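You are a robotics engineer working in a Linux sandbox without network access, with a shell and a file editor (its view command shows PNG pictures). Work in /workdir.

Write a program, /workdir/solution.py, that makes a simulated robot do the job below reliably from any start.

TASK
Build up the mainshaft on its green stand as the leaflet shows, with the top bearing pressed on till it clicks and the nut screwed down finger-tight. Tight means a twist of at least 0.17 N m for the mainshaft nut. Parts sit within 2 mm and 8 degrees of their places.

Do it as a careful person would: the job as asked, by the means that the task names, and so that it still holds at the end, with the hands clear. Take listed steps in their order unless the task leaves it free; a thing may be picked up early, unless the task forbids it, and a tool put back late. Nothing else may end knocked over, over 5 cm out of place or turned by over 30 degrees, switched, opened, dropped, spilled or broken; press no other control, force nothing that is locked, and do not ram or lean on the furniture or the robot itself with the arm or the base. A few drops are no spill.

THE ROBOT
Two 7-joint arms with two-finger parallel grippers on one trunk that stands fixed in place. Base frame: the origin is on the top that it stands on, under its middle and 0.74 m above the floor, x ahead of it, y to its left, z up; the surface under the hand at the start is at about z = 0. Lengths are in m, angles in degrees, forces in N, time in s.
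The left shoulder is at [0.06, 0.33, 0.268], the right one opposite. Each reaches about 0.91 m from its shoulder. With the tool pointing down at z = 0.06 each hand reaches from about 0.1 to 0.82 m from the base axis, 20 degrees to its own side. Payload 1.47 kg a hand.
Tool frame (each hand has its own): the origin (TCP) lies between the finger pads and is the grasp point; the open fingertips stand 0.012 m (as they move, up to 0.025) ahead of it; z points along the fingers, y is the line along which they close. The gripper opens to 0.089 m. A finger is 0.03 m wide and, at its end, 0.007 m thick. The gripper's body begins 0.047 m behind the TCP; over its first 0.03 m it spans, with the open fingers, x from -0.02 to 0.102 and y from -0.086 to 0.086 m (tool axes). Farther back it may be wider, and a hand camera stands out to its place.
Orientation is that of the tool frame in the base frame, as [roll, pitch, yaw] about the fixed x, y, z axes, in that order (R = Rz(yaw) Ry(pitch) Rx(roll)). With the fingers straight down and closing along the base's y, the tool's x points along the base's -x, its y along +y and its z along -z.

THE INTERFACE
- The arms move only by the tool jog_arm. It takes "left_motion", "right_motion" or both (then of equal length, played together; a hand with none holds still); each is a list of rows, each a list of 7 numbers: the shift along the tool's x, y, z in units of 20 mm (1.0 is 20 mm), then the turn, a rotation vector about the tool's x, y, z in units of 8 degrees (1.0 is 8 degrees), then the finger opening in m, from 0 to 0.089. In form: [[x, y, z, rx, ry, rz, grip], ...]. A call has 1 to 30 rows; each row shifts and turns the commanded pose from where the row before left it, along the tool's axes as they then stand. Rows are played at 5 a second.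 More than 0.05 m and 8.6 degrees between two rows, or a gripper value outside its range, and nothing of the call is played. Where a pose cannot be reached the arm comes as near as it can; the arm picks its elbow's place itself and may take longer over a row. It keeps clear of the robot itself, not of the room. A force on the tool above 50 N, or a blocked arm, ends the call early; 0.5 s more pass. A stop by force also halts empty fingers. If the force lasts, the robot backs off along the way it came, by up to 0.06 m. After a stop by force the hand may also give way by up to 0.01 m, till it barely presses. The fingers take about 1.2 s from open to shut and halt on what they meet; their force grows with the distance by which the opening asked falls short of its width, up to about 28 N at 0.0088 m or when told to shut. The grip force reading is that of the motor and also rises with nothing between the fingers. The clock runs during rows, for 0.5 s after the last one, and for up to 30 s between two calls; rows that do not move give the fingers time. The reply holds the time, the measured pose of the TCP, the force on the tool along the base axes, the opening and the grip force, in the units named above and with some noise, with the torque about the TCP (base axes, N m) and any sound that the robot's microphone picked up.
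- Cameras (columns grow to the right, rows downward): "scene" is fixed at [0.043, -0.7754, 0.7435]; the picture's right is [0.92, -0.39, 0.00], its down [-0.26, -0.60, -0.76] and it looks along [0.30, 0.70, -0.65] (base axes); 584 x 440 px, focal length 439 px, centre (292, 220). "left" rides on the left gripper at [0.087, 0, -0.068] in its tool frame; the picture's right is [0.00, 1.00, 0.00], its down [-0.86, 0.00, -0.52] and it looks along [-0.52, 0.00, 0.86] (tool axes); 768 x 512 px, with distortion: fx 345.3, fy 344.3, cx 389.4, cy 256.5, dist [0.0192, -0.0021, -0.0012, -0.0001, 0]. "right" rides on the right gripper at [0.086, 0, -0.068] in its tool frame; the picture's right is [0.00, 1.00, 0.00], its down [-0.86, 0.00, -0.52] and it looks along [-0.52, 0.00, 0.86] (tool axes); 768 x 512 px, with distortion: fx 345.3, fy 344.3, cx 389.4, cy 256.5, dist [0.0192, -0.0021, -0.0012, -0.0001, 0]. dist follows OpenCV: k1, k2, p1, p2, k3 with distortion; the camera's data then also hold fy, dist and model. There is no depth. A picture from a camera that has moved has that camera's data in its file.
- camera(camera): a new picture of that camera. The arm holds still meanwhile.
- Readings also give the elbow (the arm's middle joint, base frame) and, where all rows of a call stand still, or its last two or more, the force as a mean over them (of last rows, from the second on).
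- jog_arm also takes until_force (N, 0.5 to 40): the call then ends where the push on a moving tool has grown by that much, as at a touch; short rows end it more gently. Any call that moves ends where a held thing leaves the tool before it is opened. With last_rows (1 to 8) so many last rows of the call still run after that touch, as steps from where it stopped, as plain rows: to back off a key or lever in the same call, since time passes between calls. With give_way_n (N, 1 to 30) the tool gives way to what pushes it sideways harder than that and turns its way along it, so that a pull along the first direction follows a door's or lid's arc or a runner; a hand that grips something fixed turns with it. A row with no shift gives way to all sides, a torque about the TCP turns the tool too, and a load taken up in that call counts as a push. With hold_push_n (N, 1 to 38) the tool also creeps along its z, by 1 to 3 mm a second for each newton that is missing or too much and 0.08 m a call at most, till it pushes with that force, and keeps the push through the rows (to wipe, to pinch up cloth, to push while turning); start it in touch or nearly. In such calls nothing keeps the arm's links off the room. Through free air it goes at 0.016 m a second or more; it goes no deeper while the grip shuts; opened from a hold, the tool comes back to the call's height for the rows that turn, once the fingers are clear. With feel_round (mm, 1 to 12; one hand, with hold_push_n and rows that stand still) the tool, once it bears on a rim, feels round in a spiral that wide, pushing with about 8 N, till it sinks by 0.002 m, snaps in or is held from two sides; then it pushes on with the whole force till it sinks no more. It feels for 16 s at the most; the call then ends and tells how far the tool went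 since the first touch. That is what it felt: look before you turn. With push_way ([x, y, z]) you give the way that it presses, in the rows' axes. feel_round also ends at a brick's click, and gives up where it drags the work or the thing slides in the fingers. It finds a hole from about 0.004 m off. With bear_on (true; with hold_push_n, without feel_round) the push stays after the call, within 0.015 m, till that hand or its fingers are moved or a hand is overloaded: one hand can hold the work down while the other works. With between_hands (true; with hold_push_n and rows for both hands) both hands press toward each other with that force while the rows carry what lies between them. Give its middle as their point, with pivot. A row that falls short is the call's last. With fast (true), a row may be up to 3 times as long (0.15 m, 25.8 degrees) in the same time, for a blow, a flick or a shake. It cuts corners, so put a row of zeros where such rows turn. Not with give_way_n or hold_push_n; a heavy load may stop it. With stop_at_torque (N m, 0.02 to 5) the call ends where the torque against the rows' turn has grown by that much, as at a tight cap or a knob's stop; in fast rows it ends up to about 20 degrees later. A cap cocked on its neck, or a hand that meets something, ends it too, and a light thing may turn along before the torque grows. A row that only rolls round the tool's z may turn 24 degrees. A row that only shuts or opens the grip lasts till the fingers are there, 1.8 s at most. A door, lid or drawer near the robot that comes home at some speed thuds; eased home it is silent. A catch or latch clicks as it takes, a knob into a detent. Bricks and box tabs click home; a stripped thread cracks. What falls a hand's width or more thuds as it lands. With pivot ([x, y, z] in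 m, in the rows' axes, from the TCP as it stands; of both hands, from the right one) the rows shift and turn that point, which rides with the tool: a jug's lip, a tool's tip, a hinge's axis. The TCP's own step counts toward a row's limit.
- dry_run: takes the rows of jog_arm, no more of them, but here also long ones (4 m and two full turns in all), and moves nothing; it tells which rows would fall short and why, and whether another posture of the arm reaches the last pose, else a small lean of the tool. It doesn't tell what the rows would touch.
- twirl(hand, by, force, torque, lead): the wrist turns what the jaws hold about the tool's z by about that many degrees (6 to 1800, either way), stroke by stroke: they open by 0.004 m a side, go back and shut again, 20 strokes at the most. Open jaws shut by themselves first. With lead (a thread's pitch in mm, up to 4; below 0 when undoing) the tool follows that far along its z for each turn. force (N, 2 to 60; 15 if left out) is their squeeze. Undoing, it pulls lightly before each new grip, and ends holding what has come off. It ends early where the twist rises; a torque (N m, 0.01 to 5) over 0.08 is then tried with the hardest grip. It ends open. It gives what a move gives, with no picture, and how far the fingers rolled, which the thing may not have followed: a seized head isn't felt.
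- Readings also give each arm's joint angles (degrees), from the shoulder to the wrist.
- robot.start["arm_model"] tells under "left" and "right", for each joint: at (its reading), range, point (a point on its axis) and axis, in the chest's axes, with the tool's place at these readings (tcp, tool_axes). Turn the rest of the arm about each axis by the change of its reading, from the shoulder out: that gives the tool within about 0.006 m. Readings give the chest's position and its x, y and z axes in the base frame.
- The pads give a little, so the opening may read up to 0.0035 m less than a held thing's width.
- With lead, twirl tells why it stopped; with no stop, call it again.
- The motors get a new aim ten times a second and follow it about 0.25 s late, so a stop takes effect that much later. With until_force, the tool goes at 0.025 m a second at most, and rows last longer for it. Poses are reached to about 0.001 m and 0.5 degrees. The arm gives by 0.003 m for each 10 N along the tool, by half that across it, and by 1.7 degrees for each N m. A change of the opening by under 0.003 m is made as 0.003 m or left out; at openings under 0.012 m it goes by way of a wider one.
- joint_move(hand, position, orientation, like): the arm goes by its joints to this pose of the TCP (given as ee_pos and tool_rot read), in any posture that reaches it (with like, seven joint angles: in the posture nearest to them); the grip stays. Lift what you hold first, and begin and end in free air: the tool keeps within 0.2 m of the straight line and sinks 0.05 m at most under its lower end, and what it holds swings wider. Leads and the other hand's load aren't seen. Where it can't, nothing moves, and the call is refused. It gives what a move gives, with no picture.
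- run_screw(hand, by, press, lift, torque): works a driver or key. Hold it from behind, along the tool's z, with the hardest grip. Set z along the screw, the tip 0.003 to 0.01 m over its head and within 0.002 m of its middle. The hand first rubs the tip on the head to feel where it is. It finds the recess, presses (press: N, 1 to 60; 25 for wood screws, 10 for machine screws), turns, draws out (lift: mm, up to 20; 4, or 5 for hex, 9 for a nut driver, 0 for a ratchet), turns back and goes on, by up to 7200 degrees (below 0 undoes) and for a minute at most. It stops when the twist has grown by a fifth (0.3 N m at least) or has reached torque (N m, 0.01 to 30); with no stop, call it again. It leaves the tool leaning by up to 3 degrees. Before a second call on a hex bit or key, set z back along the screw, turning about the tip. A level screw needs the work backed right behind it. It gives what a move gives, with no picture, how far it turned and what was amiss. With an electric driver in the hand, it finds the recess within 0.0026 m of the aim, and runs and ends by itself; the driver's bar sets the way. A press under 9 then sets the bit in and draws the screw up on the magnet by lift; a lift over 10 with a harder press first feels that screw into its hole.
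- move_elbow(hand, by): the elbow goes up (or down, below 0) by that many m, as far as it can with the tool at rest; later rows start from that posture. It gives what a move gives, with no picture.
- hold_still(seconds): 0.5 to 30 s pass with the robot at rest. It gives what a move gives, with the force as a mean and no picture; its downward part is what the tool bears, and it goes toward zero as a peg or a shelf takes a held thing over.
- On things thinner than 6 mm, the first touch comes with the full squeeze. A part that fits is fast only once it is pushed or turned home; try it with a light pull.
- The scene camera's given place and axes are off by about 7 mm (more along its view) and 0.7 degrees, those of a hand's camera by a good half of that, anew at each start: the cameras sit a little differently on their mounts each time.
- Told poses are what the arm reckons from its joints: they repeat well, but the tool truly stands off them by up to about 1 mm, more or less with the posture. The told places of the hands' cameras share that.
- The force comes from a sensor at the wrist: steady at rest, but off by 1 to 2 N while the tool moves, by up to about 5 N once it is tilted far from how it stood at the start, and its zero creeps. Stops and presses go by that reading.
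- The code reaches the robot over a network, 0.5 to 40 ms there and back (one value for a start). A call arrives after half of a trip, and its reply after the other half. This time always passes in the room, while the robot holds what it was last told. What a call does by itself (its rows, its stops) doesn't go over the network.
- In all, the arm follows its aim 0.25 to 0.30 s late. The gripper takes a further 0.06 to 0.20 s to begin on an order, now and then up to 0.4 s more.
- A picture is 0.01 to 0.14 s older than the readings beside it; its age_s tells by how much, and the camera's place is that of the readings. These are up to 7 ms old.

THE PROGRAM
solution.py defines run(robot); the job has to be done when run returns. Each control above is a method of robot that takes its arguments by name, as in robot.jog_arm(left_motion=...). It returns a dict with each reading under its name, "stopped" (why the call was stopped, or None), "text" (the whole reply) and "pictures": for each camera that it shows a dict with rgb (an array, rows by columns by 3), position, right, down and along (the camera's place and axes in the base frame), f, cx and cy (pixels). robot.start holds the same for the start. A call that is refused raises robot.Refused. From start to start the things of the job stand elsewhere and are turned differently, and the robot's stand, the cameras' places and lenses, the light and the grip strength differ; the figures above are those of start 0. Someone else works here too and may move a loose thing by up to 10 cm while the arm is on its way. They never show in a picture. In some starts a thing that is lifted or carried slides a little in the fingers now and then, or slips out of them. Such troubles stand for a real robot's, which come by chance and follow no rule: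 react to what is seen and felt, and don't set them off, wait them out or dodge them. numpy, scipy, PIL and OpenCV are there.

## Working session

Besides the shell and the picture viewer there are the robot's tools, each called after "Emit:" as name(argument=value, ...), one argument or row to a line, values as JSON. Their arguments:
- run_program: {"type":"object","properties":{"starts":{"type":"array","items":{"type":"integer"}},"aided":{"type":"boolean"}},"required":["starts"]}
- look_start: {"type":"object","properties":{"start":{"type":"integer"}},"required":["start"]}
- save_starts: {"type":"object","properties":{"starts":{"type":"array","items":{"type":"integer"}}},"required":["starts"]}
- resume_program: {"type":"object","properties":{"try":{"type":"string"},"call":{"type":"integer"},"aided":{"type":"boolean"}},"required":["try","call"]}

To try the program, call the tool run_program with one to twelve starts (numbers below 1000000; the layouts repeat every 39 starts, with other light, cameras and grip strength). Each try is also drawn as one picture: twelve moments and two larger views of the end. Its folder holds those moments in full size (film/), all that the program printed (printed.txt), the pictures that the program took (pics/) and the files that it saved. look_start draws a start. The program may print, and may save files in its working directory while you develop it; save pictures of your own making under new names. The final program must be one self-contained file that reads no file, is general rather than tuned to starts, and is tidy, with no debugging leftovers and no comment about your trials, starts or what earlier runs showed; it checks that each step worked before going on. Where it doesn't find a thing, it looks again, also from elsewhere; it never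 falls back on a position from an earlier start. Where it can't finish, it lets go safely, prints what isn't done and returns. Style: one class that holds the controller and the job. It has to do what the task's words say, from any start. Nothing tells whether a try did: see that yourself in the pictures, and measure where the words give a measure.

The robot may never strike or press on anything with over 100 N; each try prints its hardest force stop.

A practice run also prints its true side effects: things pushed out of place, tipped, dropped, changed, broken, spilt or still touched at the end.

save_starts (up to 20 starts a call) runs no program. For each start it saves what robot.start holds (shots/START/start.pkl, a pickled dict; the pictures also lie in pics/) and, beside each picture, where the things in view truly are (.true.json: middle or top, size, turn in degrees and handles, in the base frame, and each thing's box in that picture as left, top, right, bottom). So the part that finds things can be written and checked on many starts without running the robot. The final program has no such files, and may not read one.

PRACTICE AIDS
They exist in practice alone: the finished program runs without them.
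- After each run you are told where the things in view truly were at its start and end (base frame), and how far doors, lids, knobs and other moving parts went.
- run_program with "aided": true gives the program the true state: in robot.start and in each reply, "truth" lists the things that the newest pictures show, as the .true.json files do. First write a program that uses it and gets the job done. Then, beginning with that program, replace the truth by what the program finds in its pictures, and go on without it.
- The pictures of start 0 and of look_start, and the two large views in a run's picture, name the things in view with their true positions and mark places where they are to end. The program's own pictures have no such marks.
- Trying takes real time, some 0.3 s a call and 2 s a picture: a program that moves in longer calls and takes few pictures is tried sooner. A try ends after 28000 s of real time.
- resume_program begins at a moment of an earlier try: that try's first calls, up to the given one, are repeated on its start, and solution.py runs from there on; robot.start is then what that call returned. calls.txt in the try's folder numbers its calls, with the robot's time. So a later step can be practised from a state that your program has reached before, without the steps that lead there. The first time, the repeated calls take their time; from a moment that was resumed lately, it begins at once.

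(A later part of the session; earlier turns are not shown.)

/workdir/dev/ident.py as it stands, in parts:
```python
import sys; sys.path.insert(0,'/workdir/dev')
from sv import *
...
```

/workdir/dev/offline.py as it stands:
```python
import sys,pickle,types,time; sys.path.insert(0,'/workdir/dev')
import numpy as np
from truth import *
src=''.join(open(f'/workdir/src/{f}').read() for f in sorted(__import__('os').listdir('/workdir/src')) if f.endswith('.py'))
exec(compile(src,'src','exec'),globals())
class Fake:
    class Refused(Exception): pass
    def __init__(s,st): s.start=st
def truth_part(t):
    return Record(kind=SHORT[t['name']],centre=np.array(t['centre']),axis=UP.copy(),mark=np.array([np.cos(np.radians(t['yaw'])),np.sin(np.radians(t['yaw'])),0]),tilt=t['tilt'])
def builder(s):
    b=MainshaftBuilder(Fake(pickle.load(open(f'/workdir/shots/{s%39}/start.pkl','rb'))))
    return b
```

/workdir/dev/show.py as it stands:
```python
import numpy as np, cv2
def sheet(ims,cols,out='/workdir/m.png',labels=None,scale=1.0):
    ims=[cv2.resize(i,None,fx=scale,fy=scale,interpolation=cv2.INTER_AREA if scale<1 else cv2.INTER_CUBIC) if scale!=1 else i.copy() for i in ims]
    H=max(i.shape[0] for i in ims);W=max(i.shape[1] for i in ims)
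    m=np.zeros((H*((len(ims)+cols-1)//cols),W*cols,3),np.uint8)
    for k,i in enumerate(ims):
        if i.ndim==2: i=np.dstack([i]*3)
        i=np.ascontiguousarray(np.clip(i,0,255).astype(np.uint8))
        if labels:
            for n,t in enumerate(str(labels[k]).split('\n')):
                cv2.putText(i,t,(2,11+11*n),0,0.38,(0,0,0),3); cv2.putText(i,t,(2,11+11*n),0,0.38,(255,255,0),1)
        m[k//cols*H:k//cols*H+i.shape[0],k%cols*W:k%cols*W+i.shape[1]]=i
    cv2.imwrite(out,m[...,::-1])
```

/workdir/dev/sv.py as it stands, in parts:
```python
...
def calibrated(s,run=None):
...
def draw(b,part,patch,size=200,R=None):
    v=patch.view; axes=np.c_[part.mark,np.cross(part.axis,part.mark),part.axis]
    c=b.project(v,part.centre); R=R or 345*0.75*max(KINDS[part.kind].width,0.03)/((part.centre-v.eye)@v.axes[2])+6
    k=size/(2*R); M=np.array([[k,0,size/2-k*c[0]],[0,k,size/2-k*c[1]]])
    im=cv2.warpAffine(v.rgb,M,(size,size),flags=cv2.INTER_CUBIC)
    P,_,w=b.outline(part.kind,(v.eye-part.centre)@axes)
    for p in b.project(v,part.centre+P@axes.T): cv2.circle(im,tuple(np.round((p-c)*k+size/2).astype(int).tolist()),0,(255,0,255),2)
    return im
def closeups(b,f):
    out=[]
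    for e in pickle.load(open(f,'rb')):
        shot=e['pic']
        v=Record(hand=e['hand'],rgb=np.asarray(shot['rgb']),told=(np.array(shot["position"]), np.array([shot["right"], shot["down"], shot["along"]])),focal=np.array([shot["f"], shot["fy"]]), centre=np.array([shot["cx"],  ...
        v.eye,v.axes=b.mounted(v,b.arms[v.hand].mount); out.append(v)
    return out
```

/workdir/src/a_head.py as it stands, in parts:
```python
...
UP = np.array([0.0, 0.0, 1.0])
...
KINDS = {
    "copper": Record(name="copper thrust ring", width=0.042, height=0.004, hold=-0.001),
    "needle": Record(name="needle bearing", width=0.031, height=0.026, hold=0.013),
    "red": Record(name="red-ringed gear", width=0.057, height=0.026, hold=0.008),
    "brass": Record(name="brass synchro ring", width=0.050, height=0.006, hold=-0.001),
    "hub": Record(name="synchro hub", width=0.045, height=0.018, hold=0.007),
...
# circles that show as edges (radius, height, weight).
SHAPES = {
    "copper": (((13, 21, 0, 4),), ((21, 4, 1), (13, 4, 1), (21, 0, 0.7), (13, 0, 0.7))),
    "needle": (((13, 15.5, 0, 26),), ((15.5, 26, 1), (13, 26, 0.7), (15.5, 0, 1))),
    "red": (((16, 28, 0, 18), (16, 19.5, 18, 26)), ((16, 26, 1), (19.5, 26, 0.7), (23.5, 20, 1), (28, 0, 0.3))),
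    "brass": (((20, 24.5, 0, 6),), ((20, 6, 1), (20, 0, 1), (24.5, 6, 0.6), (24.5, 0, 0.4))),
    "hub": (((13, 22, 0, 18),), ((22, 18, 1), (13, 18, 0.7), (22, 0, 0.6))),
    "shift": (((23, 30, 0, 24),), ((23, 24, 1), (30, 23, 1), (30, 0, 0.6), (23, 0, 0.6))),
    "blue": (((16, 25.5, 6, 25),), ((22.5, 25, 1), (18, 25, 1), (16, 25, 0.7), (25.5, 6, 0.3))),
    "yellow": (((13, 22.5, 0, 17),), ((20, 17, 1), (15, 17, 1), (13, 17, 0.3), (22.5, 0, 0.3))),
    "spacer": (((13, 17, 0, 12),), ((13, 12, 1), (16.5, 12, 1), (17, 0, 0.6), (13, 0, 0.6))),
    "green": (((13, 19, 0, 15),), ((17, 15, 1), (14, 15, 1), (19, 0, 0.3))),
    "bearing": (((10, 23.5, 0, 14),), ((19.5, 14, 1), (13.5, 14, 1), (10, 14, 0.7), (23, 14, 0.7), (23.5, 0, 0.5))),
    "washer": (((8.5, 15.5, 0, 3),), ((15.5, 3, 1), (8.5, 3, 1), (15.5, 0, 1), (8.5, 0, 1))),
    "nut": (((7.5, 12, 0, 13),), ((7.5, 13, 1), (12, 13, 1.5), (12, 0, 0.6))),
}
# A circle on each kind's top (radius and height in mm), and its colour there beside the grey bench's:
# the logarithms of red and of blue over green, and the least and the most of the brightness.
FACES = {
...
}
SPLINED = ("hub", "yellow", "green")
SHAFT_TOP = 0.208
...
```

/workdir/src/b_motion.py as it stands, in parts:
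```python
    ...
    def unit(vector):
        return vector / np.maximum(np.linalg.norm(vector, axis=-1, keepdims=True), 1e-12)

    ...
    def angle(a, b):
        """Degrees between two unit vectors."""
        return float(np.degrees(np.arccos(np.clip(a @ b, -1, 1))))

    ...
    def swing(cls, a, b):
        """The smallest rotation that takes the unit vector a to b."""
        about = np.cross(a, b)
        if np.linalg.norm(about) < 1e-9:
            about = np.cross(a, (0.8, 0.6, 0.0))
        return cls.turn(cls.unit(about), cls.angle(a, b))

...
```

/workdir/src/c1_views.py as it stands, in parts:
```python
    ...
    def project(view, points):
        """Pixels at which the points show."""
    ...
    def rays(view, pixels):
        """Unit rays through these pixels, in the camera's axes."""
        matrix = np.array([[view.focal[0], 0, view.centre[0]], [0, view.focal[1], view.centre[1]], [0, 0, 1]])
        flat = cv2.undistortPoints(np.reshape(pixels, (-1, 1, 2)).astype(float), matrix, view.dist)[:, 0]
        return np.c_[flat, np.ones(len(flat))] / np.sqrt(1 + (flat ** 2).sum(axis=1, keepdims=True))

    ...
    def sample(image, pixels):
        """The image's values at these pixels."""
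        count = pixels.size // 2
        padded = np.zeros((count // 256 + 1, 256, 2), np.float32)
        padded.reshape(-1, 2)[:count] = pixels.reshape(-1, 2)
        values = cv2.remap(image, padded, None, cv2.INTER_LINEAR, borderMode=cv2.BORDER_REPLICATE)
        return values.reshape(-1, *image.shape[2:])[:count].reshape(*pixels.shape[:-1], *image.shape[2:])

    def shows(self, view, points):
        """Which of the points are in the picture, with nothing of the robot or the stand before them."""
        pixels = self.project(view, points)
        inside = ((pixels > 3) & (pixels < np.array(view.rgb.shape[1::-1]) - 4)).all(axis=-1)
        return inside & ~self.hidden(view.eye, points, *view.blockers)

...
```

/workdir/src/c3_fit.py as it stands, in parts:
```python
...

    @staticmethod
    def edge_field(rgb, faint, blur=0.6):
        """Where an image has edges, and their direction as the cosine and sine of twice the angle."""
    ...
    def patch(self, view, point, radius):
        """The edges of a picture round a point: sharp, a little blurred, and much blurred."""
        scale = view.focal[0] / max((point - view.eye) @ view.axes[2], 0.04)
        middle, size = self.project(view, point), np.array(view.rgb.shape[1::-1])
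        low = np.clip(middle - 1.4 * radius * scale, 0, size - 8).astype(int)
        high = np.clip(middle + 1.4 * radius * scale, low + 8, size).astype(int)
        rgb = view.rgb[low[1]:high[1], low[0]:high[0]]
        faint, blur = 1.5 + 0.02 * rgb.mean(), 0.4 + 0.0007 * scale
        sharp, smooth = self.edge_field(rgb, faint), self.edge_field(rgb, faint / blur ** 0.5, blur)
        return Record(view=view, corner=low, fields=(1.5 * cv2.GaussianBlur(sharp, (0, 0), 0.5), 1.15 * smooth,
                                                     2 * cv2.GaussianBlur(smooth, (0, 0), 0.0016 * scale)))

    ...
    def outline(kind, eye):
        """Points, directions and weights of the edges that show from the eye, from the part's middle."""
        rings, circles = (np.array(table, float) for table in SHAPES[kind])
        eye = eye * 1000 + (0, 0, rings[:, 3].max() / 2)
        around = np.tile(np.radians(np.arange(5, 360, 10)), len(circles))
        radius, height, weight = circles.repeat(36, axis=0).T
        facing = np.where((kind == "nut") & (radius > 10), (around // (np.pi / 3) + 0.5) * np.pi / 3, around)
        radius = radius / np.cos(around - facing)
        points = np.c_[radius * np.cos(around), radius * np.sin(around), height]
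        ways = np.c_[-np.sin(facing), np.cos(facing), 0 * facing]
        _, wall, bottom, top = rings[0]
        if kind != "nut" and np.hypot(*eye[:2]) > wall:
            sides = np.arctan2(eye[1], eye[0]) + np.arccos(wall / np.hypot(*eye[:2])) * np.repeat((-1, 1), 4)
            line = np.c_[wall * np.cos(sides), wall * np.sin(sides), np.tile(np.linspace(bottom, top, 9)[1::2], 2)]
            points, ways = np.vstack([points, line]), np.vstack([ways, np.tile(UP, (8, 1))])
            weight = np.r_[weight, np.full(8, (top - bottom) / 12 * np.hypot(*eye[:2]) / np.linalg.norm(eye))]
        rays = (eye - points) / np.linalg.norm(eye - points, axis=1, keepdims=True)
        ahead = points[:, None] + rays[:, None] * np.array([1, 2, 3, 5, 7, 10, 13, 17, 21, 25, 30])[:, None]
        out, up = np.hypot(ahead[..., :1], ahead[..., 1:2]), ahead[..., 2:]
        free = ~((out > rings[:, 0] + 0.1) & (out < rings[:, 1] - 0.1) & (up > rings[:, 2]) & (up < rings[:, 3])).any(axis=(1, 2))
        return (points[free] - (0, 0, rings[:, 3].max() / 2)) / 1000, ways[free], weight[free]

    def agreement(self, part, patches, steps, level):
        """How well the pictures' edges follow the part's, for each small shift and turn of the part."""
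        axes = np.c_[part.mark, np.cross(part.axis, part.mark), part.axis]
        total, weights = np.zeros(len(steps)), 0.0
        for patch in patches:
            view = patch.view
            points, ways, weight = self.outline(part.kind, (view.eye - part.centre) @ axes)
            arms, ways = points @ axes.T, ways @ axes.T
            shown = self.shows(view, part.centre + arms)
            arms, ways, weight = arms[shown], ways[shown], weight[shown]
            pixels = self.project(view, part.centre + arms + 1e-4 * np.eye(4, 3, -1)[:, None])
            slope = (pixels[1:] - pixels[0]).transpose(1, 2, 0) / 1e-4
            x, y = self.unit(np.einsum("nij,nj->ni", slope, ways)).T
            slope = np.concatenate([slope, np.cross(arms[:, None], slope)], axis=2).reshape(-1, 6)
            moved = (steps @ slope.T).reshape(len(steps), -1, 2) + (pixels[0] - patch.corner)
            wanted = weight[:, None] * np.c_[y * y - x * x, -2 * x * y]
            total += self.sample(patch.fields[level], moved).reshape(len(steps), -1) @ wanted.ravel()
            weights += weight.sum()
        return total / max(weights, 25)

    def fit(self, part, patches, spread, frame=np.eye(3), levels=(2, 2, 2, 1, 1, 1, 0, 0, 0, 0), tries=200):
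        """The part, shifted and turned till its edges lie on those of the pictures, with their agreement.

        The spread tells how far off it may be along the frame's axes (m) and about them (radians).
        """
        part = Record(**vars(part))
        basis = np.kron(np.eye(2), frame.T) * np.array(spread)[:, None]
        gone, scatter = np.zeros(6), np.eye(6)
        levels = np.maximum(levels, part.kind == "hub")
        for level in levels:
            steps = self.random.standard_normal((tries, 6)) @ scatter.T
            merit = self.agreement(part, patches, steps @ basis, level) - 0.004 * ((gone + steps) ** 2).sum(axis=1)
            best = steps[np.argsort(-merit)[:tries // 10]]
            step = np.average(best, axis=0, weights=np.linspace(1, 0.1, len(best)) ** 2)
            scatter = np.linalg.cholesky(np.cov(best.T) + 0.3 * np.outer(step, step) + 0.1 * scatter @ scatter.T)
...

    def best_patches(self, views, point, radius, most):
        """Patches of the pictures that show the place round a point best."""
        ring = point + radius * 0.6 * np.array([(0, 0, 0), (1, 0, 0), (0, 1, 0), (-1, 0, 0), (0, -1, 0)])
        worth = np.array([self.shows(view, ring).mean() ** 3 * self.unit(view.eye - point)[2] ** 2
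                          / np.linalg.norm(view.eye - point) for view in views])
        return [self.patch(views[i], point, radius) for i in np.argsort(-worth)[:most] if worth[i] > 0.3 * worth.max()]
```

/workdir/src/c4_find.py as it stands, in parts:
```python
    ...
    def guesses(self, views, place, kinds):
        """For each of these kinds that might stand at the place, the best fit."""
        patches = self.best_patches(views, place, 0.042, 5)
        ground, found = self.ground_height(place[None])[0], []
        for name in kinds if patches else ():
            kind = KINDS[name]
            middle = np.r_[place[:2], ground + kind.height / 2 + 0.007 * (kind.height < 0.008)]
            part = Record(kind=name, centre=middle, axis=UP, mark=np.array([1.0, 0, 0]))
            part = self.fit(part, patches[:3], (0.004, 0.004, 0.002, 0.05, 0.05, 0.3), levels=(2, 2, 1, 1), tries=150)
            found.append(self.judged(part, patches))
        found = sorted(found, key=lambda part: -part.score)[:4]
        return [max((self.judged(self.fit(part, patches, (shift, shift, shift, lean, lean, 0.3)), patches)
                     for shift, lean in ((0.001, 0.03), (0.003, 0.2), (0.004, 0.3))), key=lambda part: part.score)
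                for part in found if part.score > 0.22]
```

View /workdir/m.png

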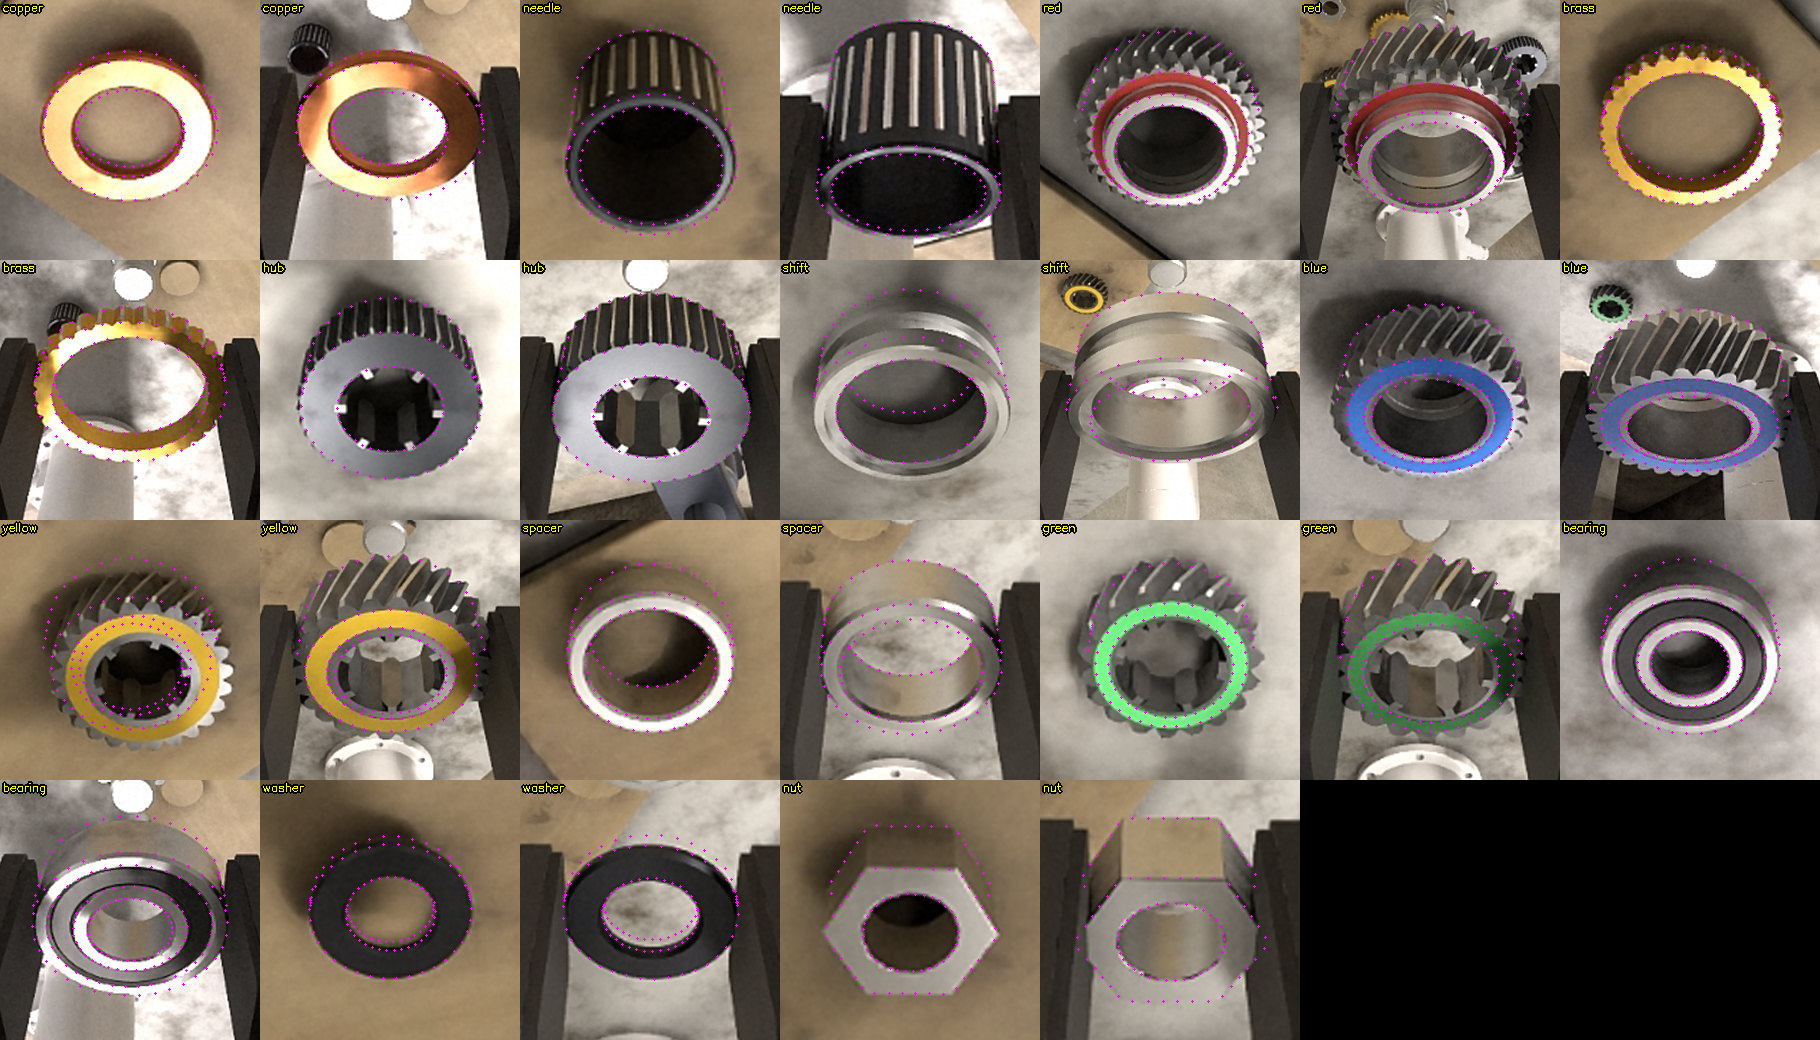

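```bash
cd /workdir; cat > t2.py <<'E'
import sys; sys.path.insert(0,'dev')
from sv import *
from show import sheet
np.set_printoptions(suppress=True,precision=2,linewidth=220)
b=calibrated(23)
V=closeups(b,'runs/015_start23/log.pkl')+closeups(b,'runs/014_start23/log.pkl')
ims=[];lab=[]
for kind in KINDS:
    K=KINDS[kind]; acc=0;n=0
    rr=np.arange(5,32,0.1); zz=np.arange(K.height*1000+2,-2.1,-0.2)
    for v in V:
        if v.e['tag'] not in('sight '+kind,'held '+kind): continue
        T=[t for t in v.e['truth'] if SHORT.get(t['name'])==kind]
        if not T: continue
        t=min(T,key=lambda t:np.linalg.norm(t['centre']-v.e['pose'][0]))
        if t['tilt']>1 or np.linalg.norm(t['centre']-v.e['pose'][0])>0.12: continue
        p=truth_part(t); P=[b.patch(v,p.centre,0.04)]
        ray=b.unit(p.centre-v.eye); Fr=b.swing(UP,ray)
        f=max((b.fit(p,P,(.0008,.0008,.00001,.0001,.0001,.0001),Fr,levels=(1,1,1,0,0,0)) for _ in range(3)),key=lambda f:f.score)
        if f.score<0.4: continue
        az=np.arctan2(*(v.eye-f.centre)[1::-1]); M=[]
        for a0 in (0,np.pi,np.pi/2):
            a=az+a0+np.radians(np.linspace(-45,45,13)) if a0!=np.pi/2 else az+np.radians(np.r_[np.linspace(70,110,7),np.linspace(250,290,7)])
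            Rr,Z,A=np.meshgrid(rr/1000,zz/1000-K.height/2,a,indexing='xy')
            X=f.centre+np.stack([Rr*np.cos(A),Rr*np.sin(A),Z],-1); W=np.stack([-np.sin(A),np.cos(A),0*A],-1)
            p0=b.project(v,X); d=b.unit(b.project(v,X+1e-4*W)-p0); x,y=d[...,0],d[...,1]
            S=b.sample(P[0].fields[0],p0-P[0].corner)
            M.append((S[...,0]*(y*y-x*x)-2*x*y*S[...,1]).mean(-1))
        acc=acc+np.dstack(M); n+=1
    im=cv2.resize(np.clip(acc/n,0,1)*255,None,fx=1.6,fy=1.6*2 if K.height<0.015 else 1.6*1.4)
    sy=im.shape[0]/len(zz)
    for r in range(5,32,5): cv2.line(im,(int((r-5)*16),0),(int((r-5)*16),6),(255,255,0),1)
    for r,z,w in SHAPES[kind][1]: cv2.drawMarker(im,(int((r-5)*16),int((zz[0]-z)*5*sy)),(255,0,255),cv2.MARKER_CROSS,9,1)
    ims.append(im); lab.append(f'\n{kind} {n}')
    top=np.argmin(np.abs(zz-K.height*1000)); pr=(acc/n)[top].mean(-1)
    print(kind,n,[(round(rr[i],1),round(float(pr[i]),2)) for i in range(1,len(rr)-1) if pr[i]>max(pr[i-1],pr[i+1],0.25)])
sheet(ims,4,labels=lab)
E
python3 t2.py
```

```text
copper 4 [(np.float64(9.0), 0.37), (np.float64(11.1), 0.32), (np.float64(13.2), 0.58), (np.float64(20.1), 0.54), (np.float64(20.7), 0.55)]
needle 7 [(np.float64(13.3), 0.74), (np.float64(15.4), 0.62)]
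red 4 [(np.float64(15.9), 0.87), (np.float64(20.0), 0.71), (np.float64(22.0), 0.32), (np.float64(23.2), 0.3)]
brass 8 [(np.float64(13.0), 0.29), (np.float64(20.3), 0.95), (np.float64(24.9), 0.49)]
hub 3 [(np.float64(13.0), 0.55), (np.float64(22.2), 0.58)]
shift 3 [(np.float64(22.9), 0.82), (np.float64(26.1), 0.41), (np.float64(28.7), 0.39)]
blue 3 [(np.float64(15.8), 0.96), (np.float64(17.8), 1.01), (np.float64(22.6), 0.97)]
yellow 5 [(np.float64(12.9), 0.71), (np.float64(15.4), 0.98), (np.float64(20.5), 0.99)]
spacer 3 [(np.float64(13.5), 0.86), (np.float64(16.3), 0.84)]
green 3 [(np.float64(13.9), 1.02), (np.float64(17.5), 0.95)]
bearing 3 [(np.float64(10.4), 0.95), (np.float64(13.6), 0.95), (np.float64(14.9), 0.35), (np.float64(18.5), 0.37), (np.float64(20.0), 0.93), (np.float64(22.7), 0.85)]
washer 2 [(np.float64(5.6), 0.49), (np.float64(8.3), 0.87), (np.float64(15.5), 0.82), (np.float64(19.0), 0.29)]
nut 3 [(np.float64(7.5), 0.86), (np.float64(12.2), 0.52)]
```

View /workdir/m.png

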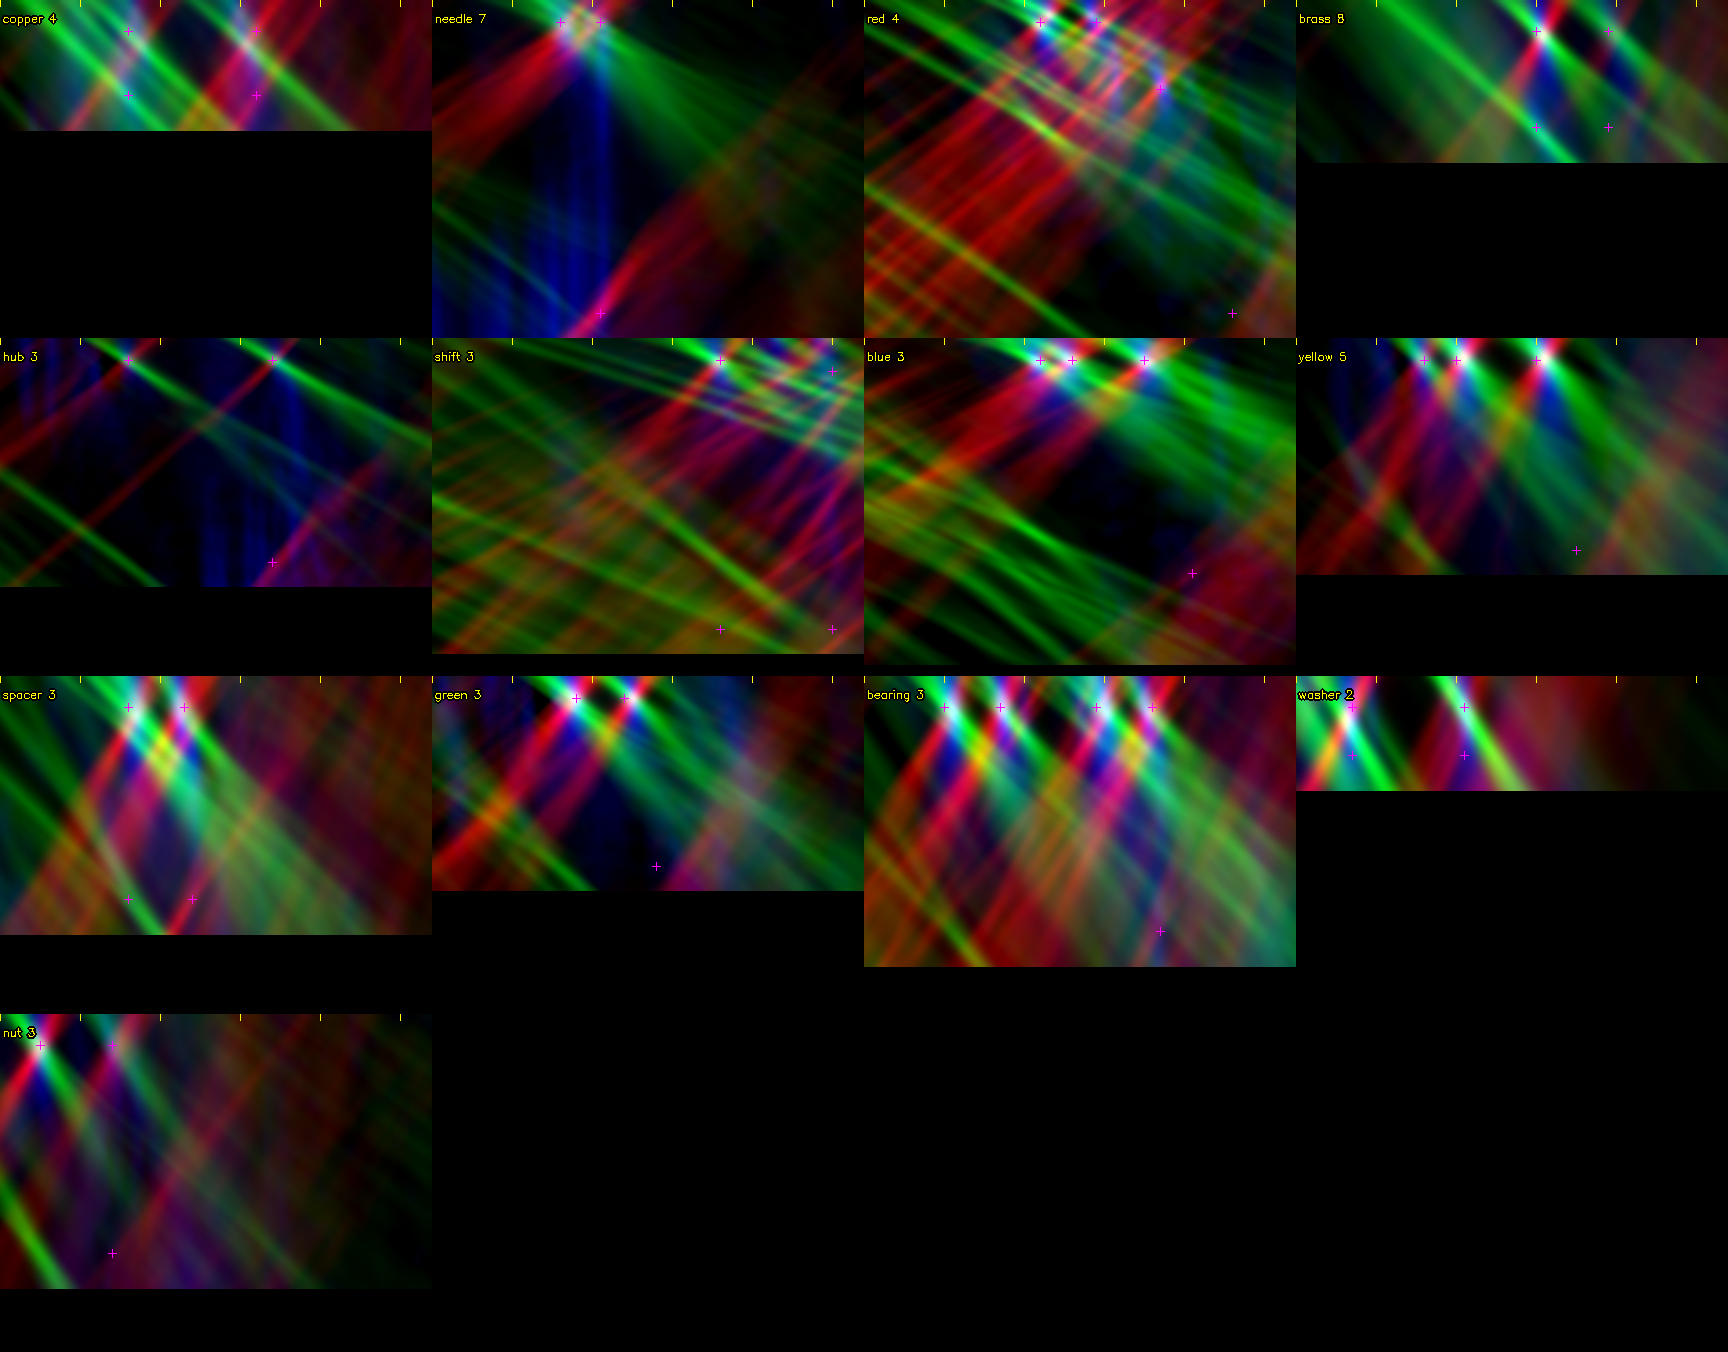

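```bash
cd /workdir; python3 - <<'E'
p='src/a_head.py'; s=open(p).read()
i=s.index('SHAPES = {'); j=s.index('# A circle on each')
s=s[:i]+'''SHAPES = {
    "copper": (((13, 21, 0, 4),), ((20.5, 4, 1), (13.2, 4, 1), (20.7, 0.2, 0.8), (13.2, 0.2, 0.8))),
    "needle": (((13.2, 15.5, 0, 26),), ((15.4, 26, 1), (13.3, 26, 0.7), (15.4, 0, 1))),
    "red": (((15.9, 28.5, 0, 18), (15.9, 20, 18, 26)), ((15.9, 26, 1), (20, 26, 0.8), (23.4, 20, 0.8), (28.5, 0, 0.2))),
    "brass": (((20.3, 24.7, 0, 6),), ((20.3, 6, 1), (20.3, 0, 1), (24.7, 6, 0.5), (24.7, 0, 0.4))),
    "hub": (((13, 22.2, 0, 18),), ((22.2, 18, 1), (13, 18, 0.8), (22.2, 0, 0.8))),
    "shift": (((22.9, 29.8, 0, 24),), ((22.9, 24, 1), (26.2, 24, 0.4), (29.5, 22.5, 0.8), (29.7, 0.3, 0.6), (23, 0.3, 0.6))),
    "blue": (((15.8, 26, 6, 25),), ((22.6, 25, 1), (17.8, 25, 1), (15.8, 25, 0.7), (26, 6, 0.2))),
    "yellow": (((12.9, 23.3, 0, 17),), ((20.5, 17, 1), (15.4, 17, 1), (12.9, 17, 0.5), (23.3, 0, 0.2))),
    "spacer": (((13.2, 16.9, 0, 12),), ((13.4, 12, 1), (16.4, 12, 1), (16.8, 0.2, 0.6), (13.3, 0.2, 0.6))),
    "green": (((13, 20, 0, 15),), ((17.5, 15, 1), (13.9, 15, 1), (20, 0, 0.2))),
    "bearing": (((10.2, 23.4, 0, 14),), ((20, 14, 1), (13.6, 14, 1), (10.4, 14, 0.8), (22.8, 14, 0.7), (23.3, 0.3, 0.4))),
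    "washer": (((8.3, 15.4, 0, 3),), ((15.2, 3, 1), (8.4, 3, 1), (15.2, 0, 1), (8.4, 0, 1))),
    "nut": (((7.4, 11.9, 0, 13),), ((7.4, 13, 1), (11.9, 13, 1.5), (11.9, 0, 0.6))),
    "tip": (((0, 8, 0, 20),), ((7.7, 20, 3),)),
}
'''+s[j:]
s=s.replace('SPLINED = (','BLACK = ("needle", "hub", "washer")\nSPLINED = (')
open(p,'w').write(s)

p='src/c3_fit.py'; s=open(p).read()
i=s.index('        rays = (eye - points)'); j=s.index('    def best_patches')
s=s[:i]+'''        rays = (eye - points) / np.linalg.norm(eye - points, axis=1, keepdims=True)
        ahead = points[:, None] + rays[:, None] * np.array([-1.5, 1, 2, 3, 5, 7, 10, 13, 17, 21, 25, 30])[:, None]
        out, up = np.hypot(ahead[..., :1], ahead[..., 1:2]), ahead[..., 2:]
        solid = ((out > rings[:, 0] + 0.2) & (out < rings[:, 1] - 0.2) & (up > rings[:, 2]) & (up < rings[:, 3])).any(axis=2)
        free, weight = ~solid[:, 1:].any(axis=1), weight * np.where(solid[:, 0] & (kind in BLACK), 0.4, 1)
        return (points[free] - (0, 0, rings[:, 3].max() / 2)) / 1000, ways[free], weight[free]

    def agreement(self, part, patches, steps, level):
        """How well the pictures' edges follow the part's after each small shift and turn of the part.

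        Also gives the quadratic form that tells how far a step moves the edges.
        """
        axes = np.c_[part.mark, np.cross(part.axis, part.mark), part.axis]
        total, weights, form = np.zeros(len(steps)), 0.0, np.zeros((6, 6))
        for patch in patches:
            view = patch.view
            points, ways, weight = self.outline(part.kind, (view.eye - part.centre) @ axes)
            arms, ways = points @ axes.T, ways @ axes.T
            shown = self.shows(view, part.centre + arms)
            arms, ways, weight = arms[shown], ways[shown], weight[shown]
            pixels = self.project(view, part.centre + arms + 1e-4 * np.eye(4, 3, -1)[:, None])
            slope = (pixels[1:] - pixels[0]).transpose(1, 2, 0) / 1e-4
            x, y = self.unit(np.einsum("nij,nj->ni", slope, ways)).T
            slope = np.concatenate([slope, np.cross(arms[:, None], slope)], axis=2)
            moved = (steps @ slope.reshape(-1, 6).T).reshape(len(steps), -1, 2) + (pixels[0] - patch.corner)
            wanted = weight[:, None] * np.c_[y * y - x * x, -2 * x * y]
            total += self.sample(patch.fields[level], moved).reshape(len(steps), -1) @ wanted.ravel()
            across = (slope[:, 0] * y[:, None] - slope[:, 1] * x[:, None]) / patch.scale
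            form, weights = form + across.T @ (across * weight[:, None]), weights + weight.sum()
        return total / max(weights, 25), form / max(weights, 25)

    def fit(self, part, patches, spread, frame=np.eye(3), rounds=9, tries=200):
        """The part, shifted and turned till its edges lie on those of the pictures, with their agreement.

        The spread tells how far off it may be along the frame's axes (m) and about them (radians).
        """
        part = Record(**vars(part))
        basis = np.kron(np.eye(2), frame.T) * np.array(spread)[:, None]
        gone, steps = np.zeros(6), self.random.standard_normal((3 * tries, 6))
        for size in 0.0007 * 0.7 ** np.arange(rounds):
            level = 2 if size > 0.0004 else int(size > 0.0002 or part.kind == "hub")
            steps[0] = 0
            scores, form = self.agreement(part, patches, steps @ basis, level)
            order = np.argsort(0.004 * ((gone + steps) ** 2).sum(axis=1) - scores)
            step, part.score = steps[order[0]], scores[order[0]]
            gone, turn = gone + step, Rotation.from_rotvec((step @ basis)[3:]).as_matrix()
            part.centre, part.axis, part.mark = part.centre + (step @ basis)[:3], turn @ part.axis, turn @ part.mark
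            scatter = np.linalg.cholesky(np.linalg.inv(3 * np.eye(6) + basis @ form @ basis.T / size ** 2))
            parents = steps[order[self.random.exponential(tries / 40, tries).astype(int) % tries]]
            steps = parents - step + self.random.standard_normal((tries, 6)) @ scatter.T * 0.7
        return part

'''+s[j:]
i=s.index('        return Record(view=view, corner=low'); j=s.index('    @staticmethod\n    def outline')
s=s[:i]+'''        return Record(view=view, corner=low, scale=scale,
                      fields=(1.5 * cv2.GaussianBlur(sharp, (0, 0), 0.5), 1.15 * smooth,
                              0.5 * smooth + cv2.GaussianBlur(smooth, (0, 0), 0.001 * scale)))

'''+s[j:]
open(p,'w').write(s)
p='src/c4_find.py'; s=open(p).read()
s=s.replace("(0.004, 0.004, 0.002, 0.05, 0.05, 0.3), levels=(2, 2, 1, 1), tries=150)","(0.003, 0.003, 0.002, 0.12, 0.12, 0.3), rounds=4, tries=120)")
s=s.replace("for shift, lean in ((0.001, 0.03), (0.003, 0.2), (0.004, 0.3))","for shift, lean in ((0.002, 0.1), (0.003, 0.25))")
open(p,'w').write(s)
E
cat > dev/close.py <<'E'
import sys; sys.path.insert(0,'/workdir/dev')
from sv import *
np.set_printoptions(suppress=True,precision=1,linewidth=220)
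b=calibrated(23)
V=closeups(b,'/workdir/runs/015_start23/log.pkl')+closeups(b,'/workdir/runs/014_start23/log.pkl')
for kind in KINDS:
    out=[]
    for v in V:
        if v.e['tag'] not in('sight '+kind,'held '+kind): continue
        T=[t for t in v.e['truth'] if SHORT.get(t['name'])==kind]
        if not T: continue
        t=min(T,key=lambda t:np.linalg.norm(t['centre']-v.e['pose'][0]))
        if np.linalg.norm(t['centre']-v.e['pose'][0])>0.12: continue
        p=truth_part(t); P=[b.patch(v,p.centre,0.045)]; R=[]
        for _ in range(6):
            q=truth_part(t); q.centre=q.centre+b.random.normal(0,0.002,3); T_=Rotation.from_rotvec(b.random.normal(0,0.07,3)).as_matrix(); q.axis=T_@q.axis; q.mark=T_@q.mark
            f=b.fit(q,P,(.003,.003,.003,.1,.1,.2)); d=(f.centre-t['centre'])*1000; ray=b.unit(f.centre-v.eye)
            R.append((d@ray,np.linalg.norm(d-(d@ray)*ray),b.angle(f.axis,UP)-t['tilt'],f.score))
        R=np.array(R); m=np.median(R,axis=0); bad=(R[:,3]<R[:,3].max()-0.06).sum()
        out.append('%s %.1f/%.1f %.1f %.0fd %.2f%s'%(v.e['tag'][0],m[0],R[:,0].std(),m[1],m[2],m[3],'!'*bad))
    print(kind,' | '.join(out))
E
python3 dev/close.py & python3 dev/ident.py 47 51 72 23 29 > o0.txt; wait; cat o0.txt
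```

```text
copper s 2.5/0.9 1.4 1d 0.81 | s 2.0/0.5 1.4 1d 0.81 | h 2.4/0.5 0.6 1d 0.74 | h 1.1/0.1 0.2 -0d 0.79
needle s -0.5/0.4 0.7 0d 0.84 | s -0.3/0.7 0.4 1d 0.79 | h 1.4/0.2 0.8 1d 0.74 | s 2.5/0.6 0.6 0d 0.74! | s 2.0/0.4 0.1 1d 0.76 | h 2.9/0.3 0.5 1d 0.76 | h 0.2/0.1 0.5 0d 0.76
red s 0.2/0.4 0.9 2d 0.80 | s -0.6/0.3 1.5 1d 0.77 | h 0.5/0.6 0.8 0d 0.65! | h -0.8/0.2 0.6 1d 0.72
brass s -1.3/0.4 0.5 1d 0.80 | s -1.2/0.3 0.4 1d 0.79 | h -1.1/0.3 0.5 0d 0.74 | s 0.5/0.4 0.7 1d 0.79 | s -0.5/1.6 0.9 0d 0.79! | h -0.2/0.1 0.6 0d 0.76 | h -1.0/0.2 0.4 0d 0.81 | h -0.5/0.4 0.3 1d 0.69
hub s -1.5/0.8 0.4 1d 0.48 | s -1.2/1.2 0.4 2d 0.56! | h -0.1/0.2 0.5 1d 0.69 | h -0.7/0.4 0.7 1d 0.56
shift s 1.4/0.2 1.6 0d 0.66 | s 0.8/0.2 2.3 0d 0.65 | h -1.9/0.1 0.6 1d 0.47 | h -0.1/1.6 0.7 5d 0.46
blue s 0.6/0.4 1.3 0d 0.94 | s 1.6/0.2 1.3 0d 0.95 | h 0.3/0.3 0.3 1d 0.85
yellow s -0.1/0.7 0.4 1d 0.97 | s -0.6/3.4 9.0 8d 0.29!!!!! | s 0.2/0.2 0.8 1d 0.96 | s -0.5/0.2 1.2 1d 0.94 | s -0.3/0.3 1.2 0d 0.94 | h 0.3/0.2 0.2 0d 0.90
spacer s 0.9/0.6 0.5 1d 0.95 | s 0.2/0.3 0.6 0d 0.92 | h 0.7/0.2 0.4 0d 0.68
green s 0.4/0.5 0.6 1d 1.01 | s 0.2/0.3 0.9 1d 1.01 | h -0.8/0.4 0.5 0d 0.78
bearing s 0.9/0.2 1.2 1d 1.06 | s 0.9/0.2 1.4 1d 1.00 | h 0.2/0.2 0.5 1d 0.78
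washer s 0.0/0.4 0.7 3d 0.79 | s 0.1/0.4 1.1 2d 0.73 | h -0.7/0.7 1.1 3d 0.59
nut s -0.1/0.5 0.5 1d 0.96 | s -0.2/0.2 0.7 1d 0.97 | h 0.5/0.4 0.3 1d 0.53!
47    ok 15 ['hub 0.55', 'green 0.55', 'needle 0.59', 'shift 0.60', 'nut 0.63'] rest ['needle 0.50'] 9
51    hub 22 [ 4.5  0.7 -4.5] 8 hub 0.24(0.24 0.00 0)
   ok 14 ['shift 0.60', 'needle 0.60', 'spacer 0.67', 'needle 0.68', 'brass 0.73'] rest ['needle 0.39', 'nut 0.33'] 7
72    spacer 0 [ 1.2  0.5 -1.5] 2 spacer 0.57(0.57 0.00 0) washer 0.50(0.50 0.00 0) nut 0.47(0.47 0.00 0)
   hub 0 [ 6.3  6.2 -3. ] 4 hub 0.40(0.40 0.00 0) needle 0.26(0.30 0.00 1) shift 0.24(0.35 0.00 3)
   ok 13 ['nut 0.54', 'shift 0.57', 'needle 0.65', 'needle 0.71', 'brass 0.74'] rest ['needle 0.45'] 6
23    green 0 [-0.8 -0.2 -1. ] 2 green 0.49(0.49 0.00 0)
   ok 14 ['hub 0.56', 'shift 0.65', 'needle 0.65', 'needle 0.65', 'brass 0.68'] rest ['spacer 0.35'] 6
29    hub 0 [ 0.2 -0.1  0.3] 0 hub 0.49(0.49 0.00 0) shift 0.30(0.40 0.09 0) bearing 0.24(0.24 0.00 0)
   needle 0 [ 1.8  0.7 -0.2] 10 needle 0.61(0.61 0.00 0) hub 0.28(0.28 0.00 0) bearing 0.27(0.28 0.00 0)
   spacer 30 [-4.3 -2.7 -6.8] 13 spacer 0.61(0.61 0.00 0) needle 0.60(0.62 0.00 0) washer 0.47(0.47 0.00 0)
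   ok 12 ['brass 0.67', 'shift 0.68', 'green 0.73', 'yellow 0.78', 'brass 0.78'] rest ['spacer 0.35'] 7
```

```bash
cd /workdir; cat > t2.py <<'E'
import sys; sys.path.insert(0,'dev')
from sv import *
from show import sheet
np.set_printoptions(suppress=True,precision=2,linewidth=220)
ims=[];lab=[]
for s,kind in ((51,'hub'),(72,'hub'),(29,'spacer'),(1,'hub'),(23,'green')):
    b=calibrated(s); t=[t for t in b.truth if SHORT.get(t['name'])==kind][0]
    P=b.best_patches(b.views,np.array(t['centre']),0.042,5)
    F=[]
    for a in range(0,360,45):
        p=truth_part(t); T=b.turn(b.turn(UP,a)[:,0],t['tilt']); p.axis=T@p.axis; p.mark=T@p.mark
        F.append(b.fit(p,P,(.0007,.0007,.0007,.05,.05,.1)))
    f=max(F,key=lambda f:f.score)
    for k in range(5):
        if k<len(P): ims.append(np.hstack([draw(b,f,P[k],180),cv2.resize(np.clip(P[k].view.rgb[tuple(slice(c,c+n) for c,n in zip(P[k].corner[::-1],P[k].fields[0].shape))]*1.8,0,255).astype(np.uint8),(180,180))])); lab.append('%d %.2f'%(s,b.agreement(f,[P[k]],np.zeros((1,6)),1)[0][0]))
        else: ims.append(np.zeros((10,10,3))); lab.append('')
    print(s,kind,f.score,(f.centre-t['centre'])*1000,b.angle(f.axis,UP))
sheet(ims,5,labels=lab)
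E
python3 t2.py
```

```text
51 hub 0.3097054947141554 [-0.63  0.8   0.09] 21.953304410915337
72 hub 0.525573415602314 [-0.06  0.99  0.47] 2.992648311739405
29 spacer 0.5746521760206228 [ 0.13  0.42 -0.3 ] 31.50316508517641
1 hub 0.4427551227535468 [-0.91 -0.47 -0.05] 0.4879327159414289
23 green 0.48582394130482615 [-0.36 -0.23 -0.23] 1.4027691278438397
```

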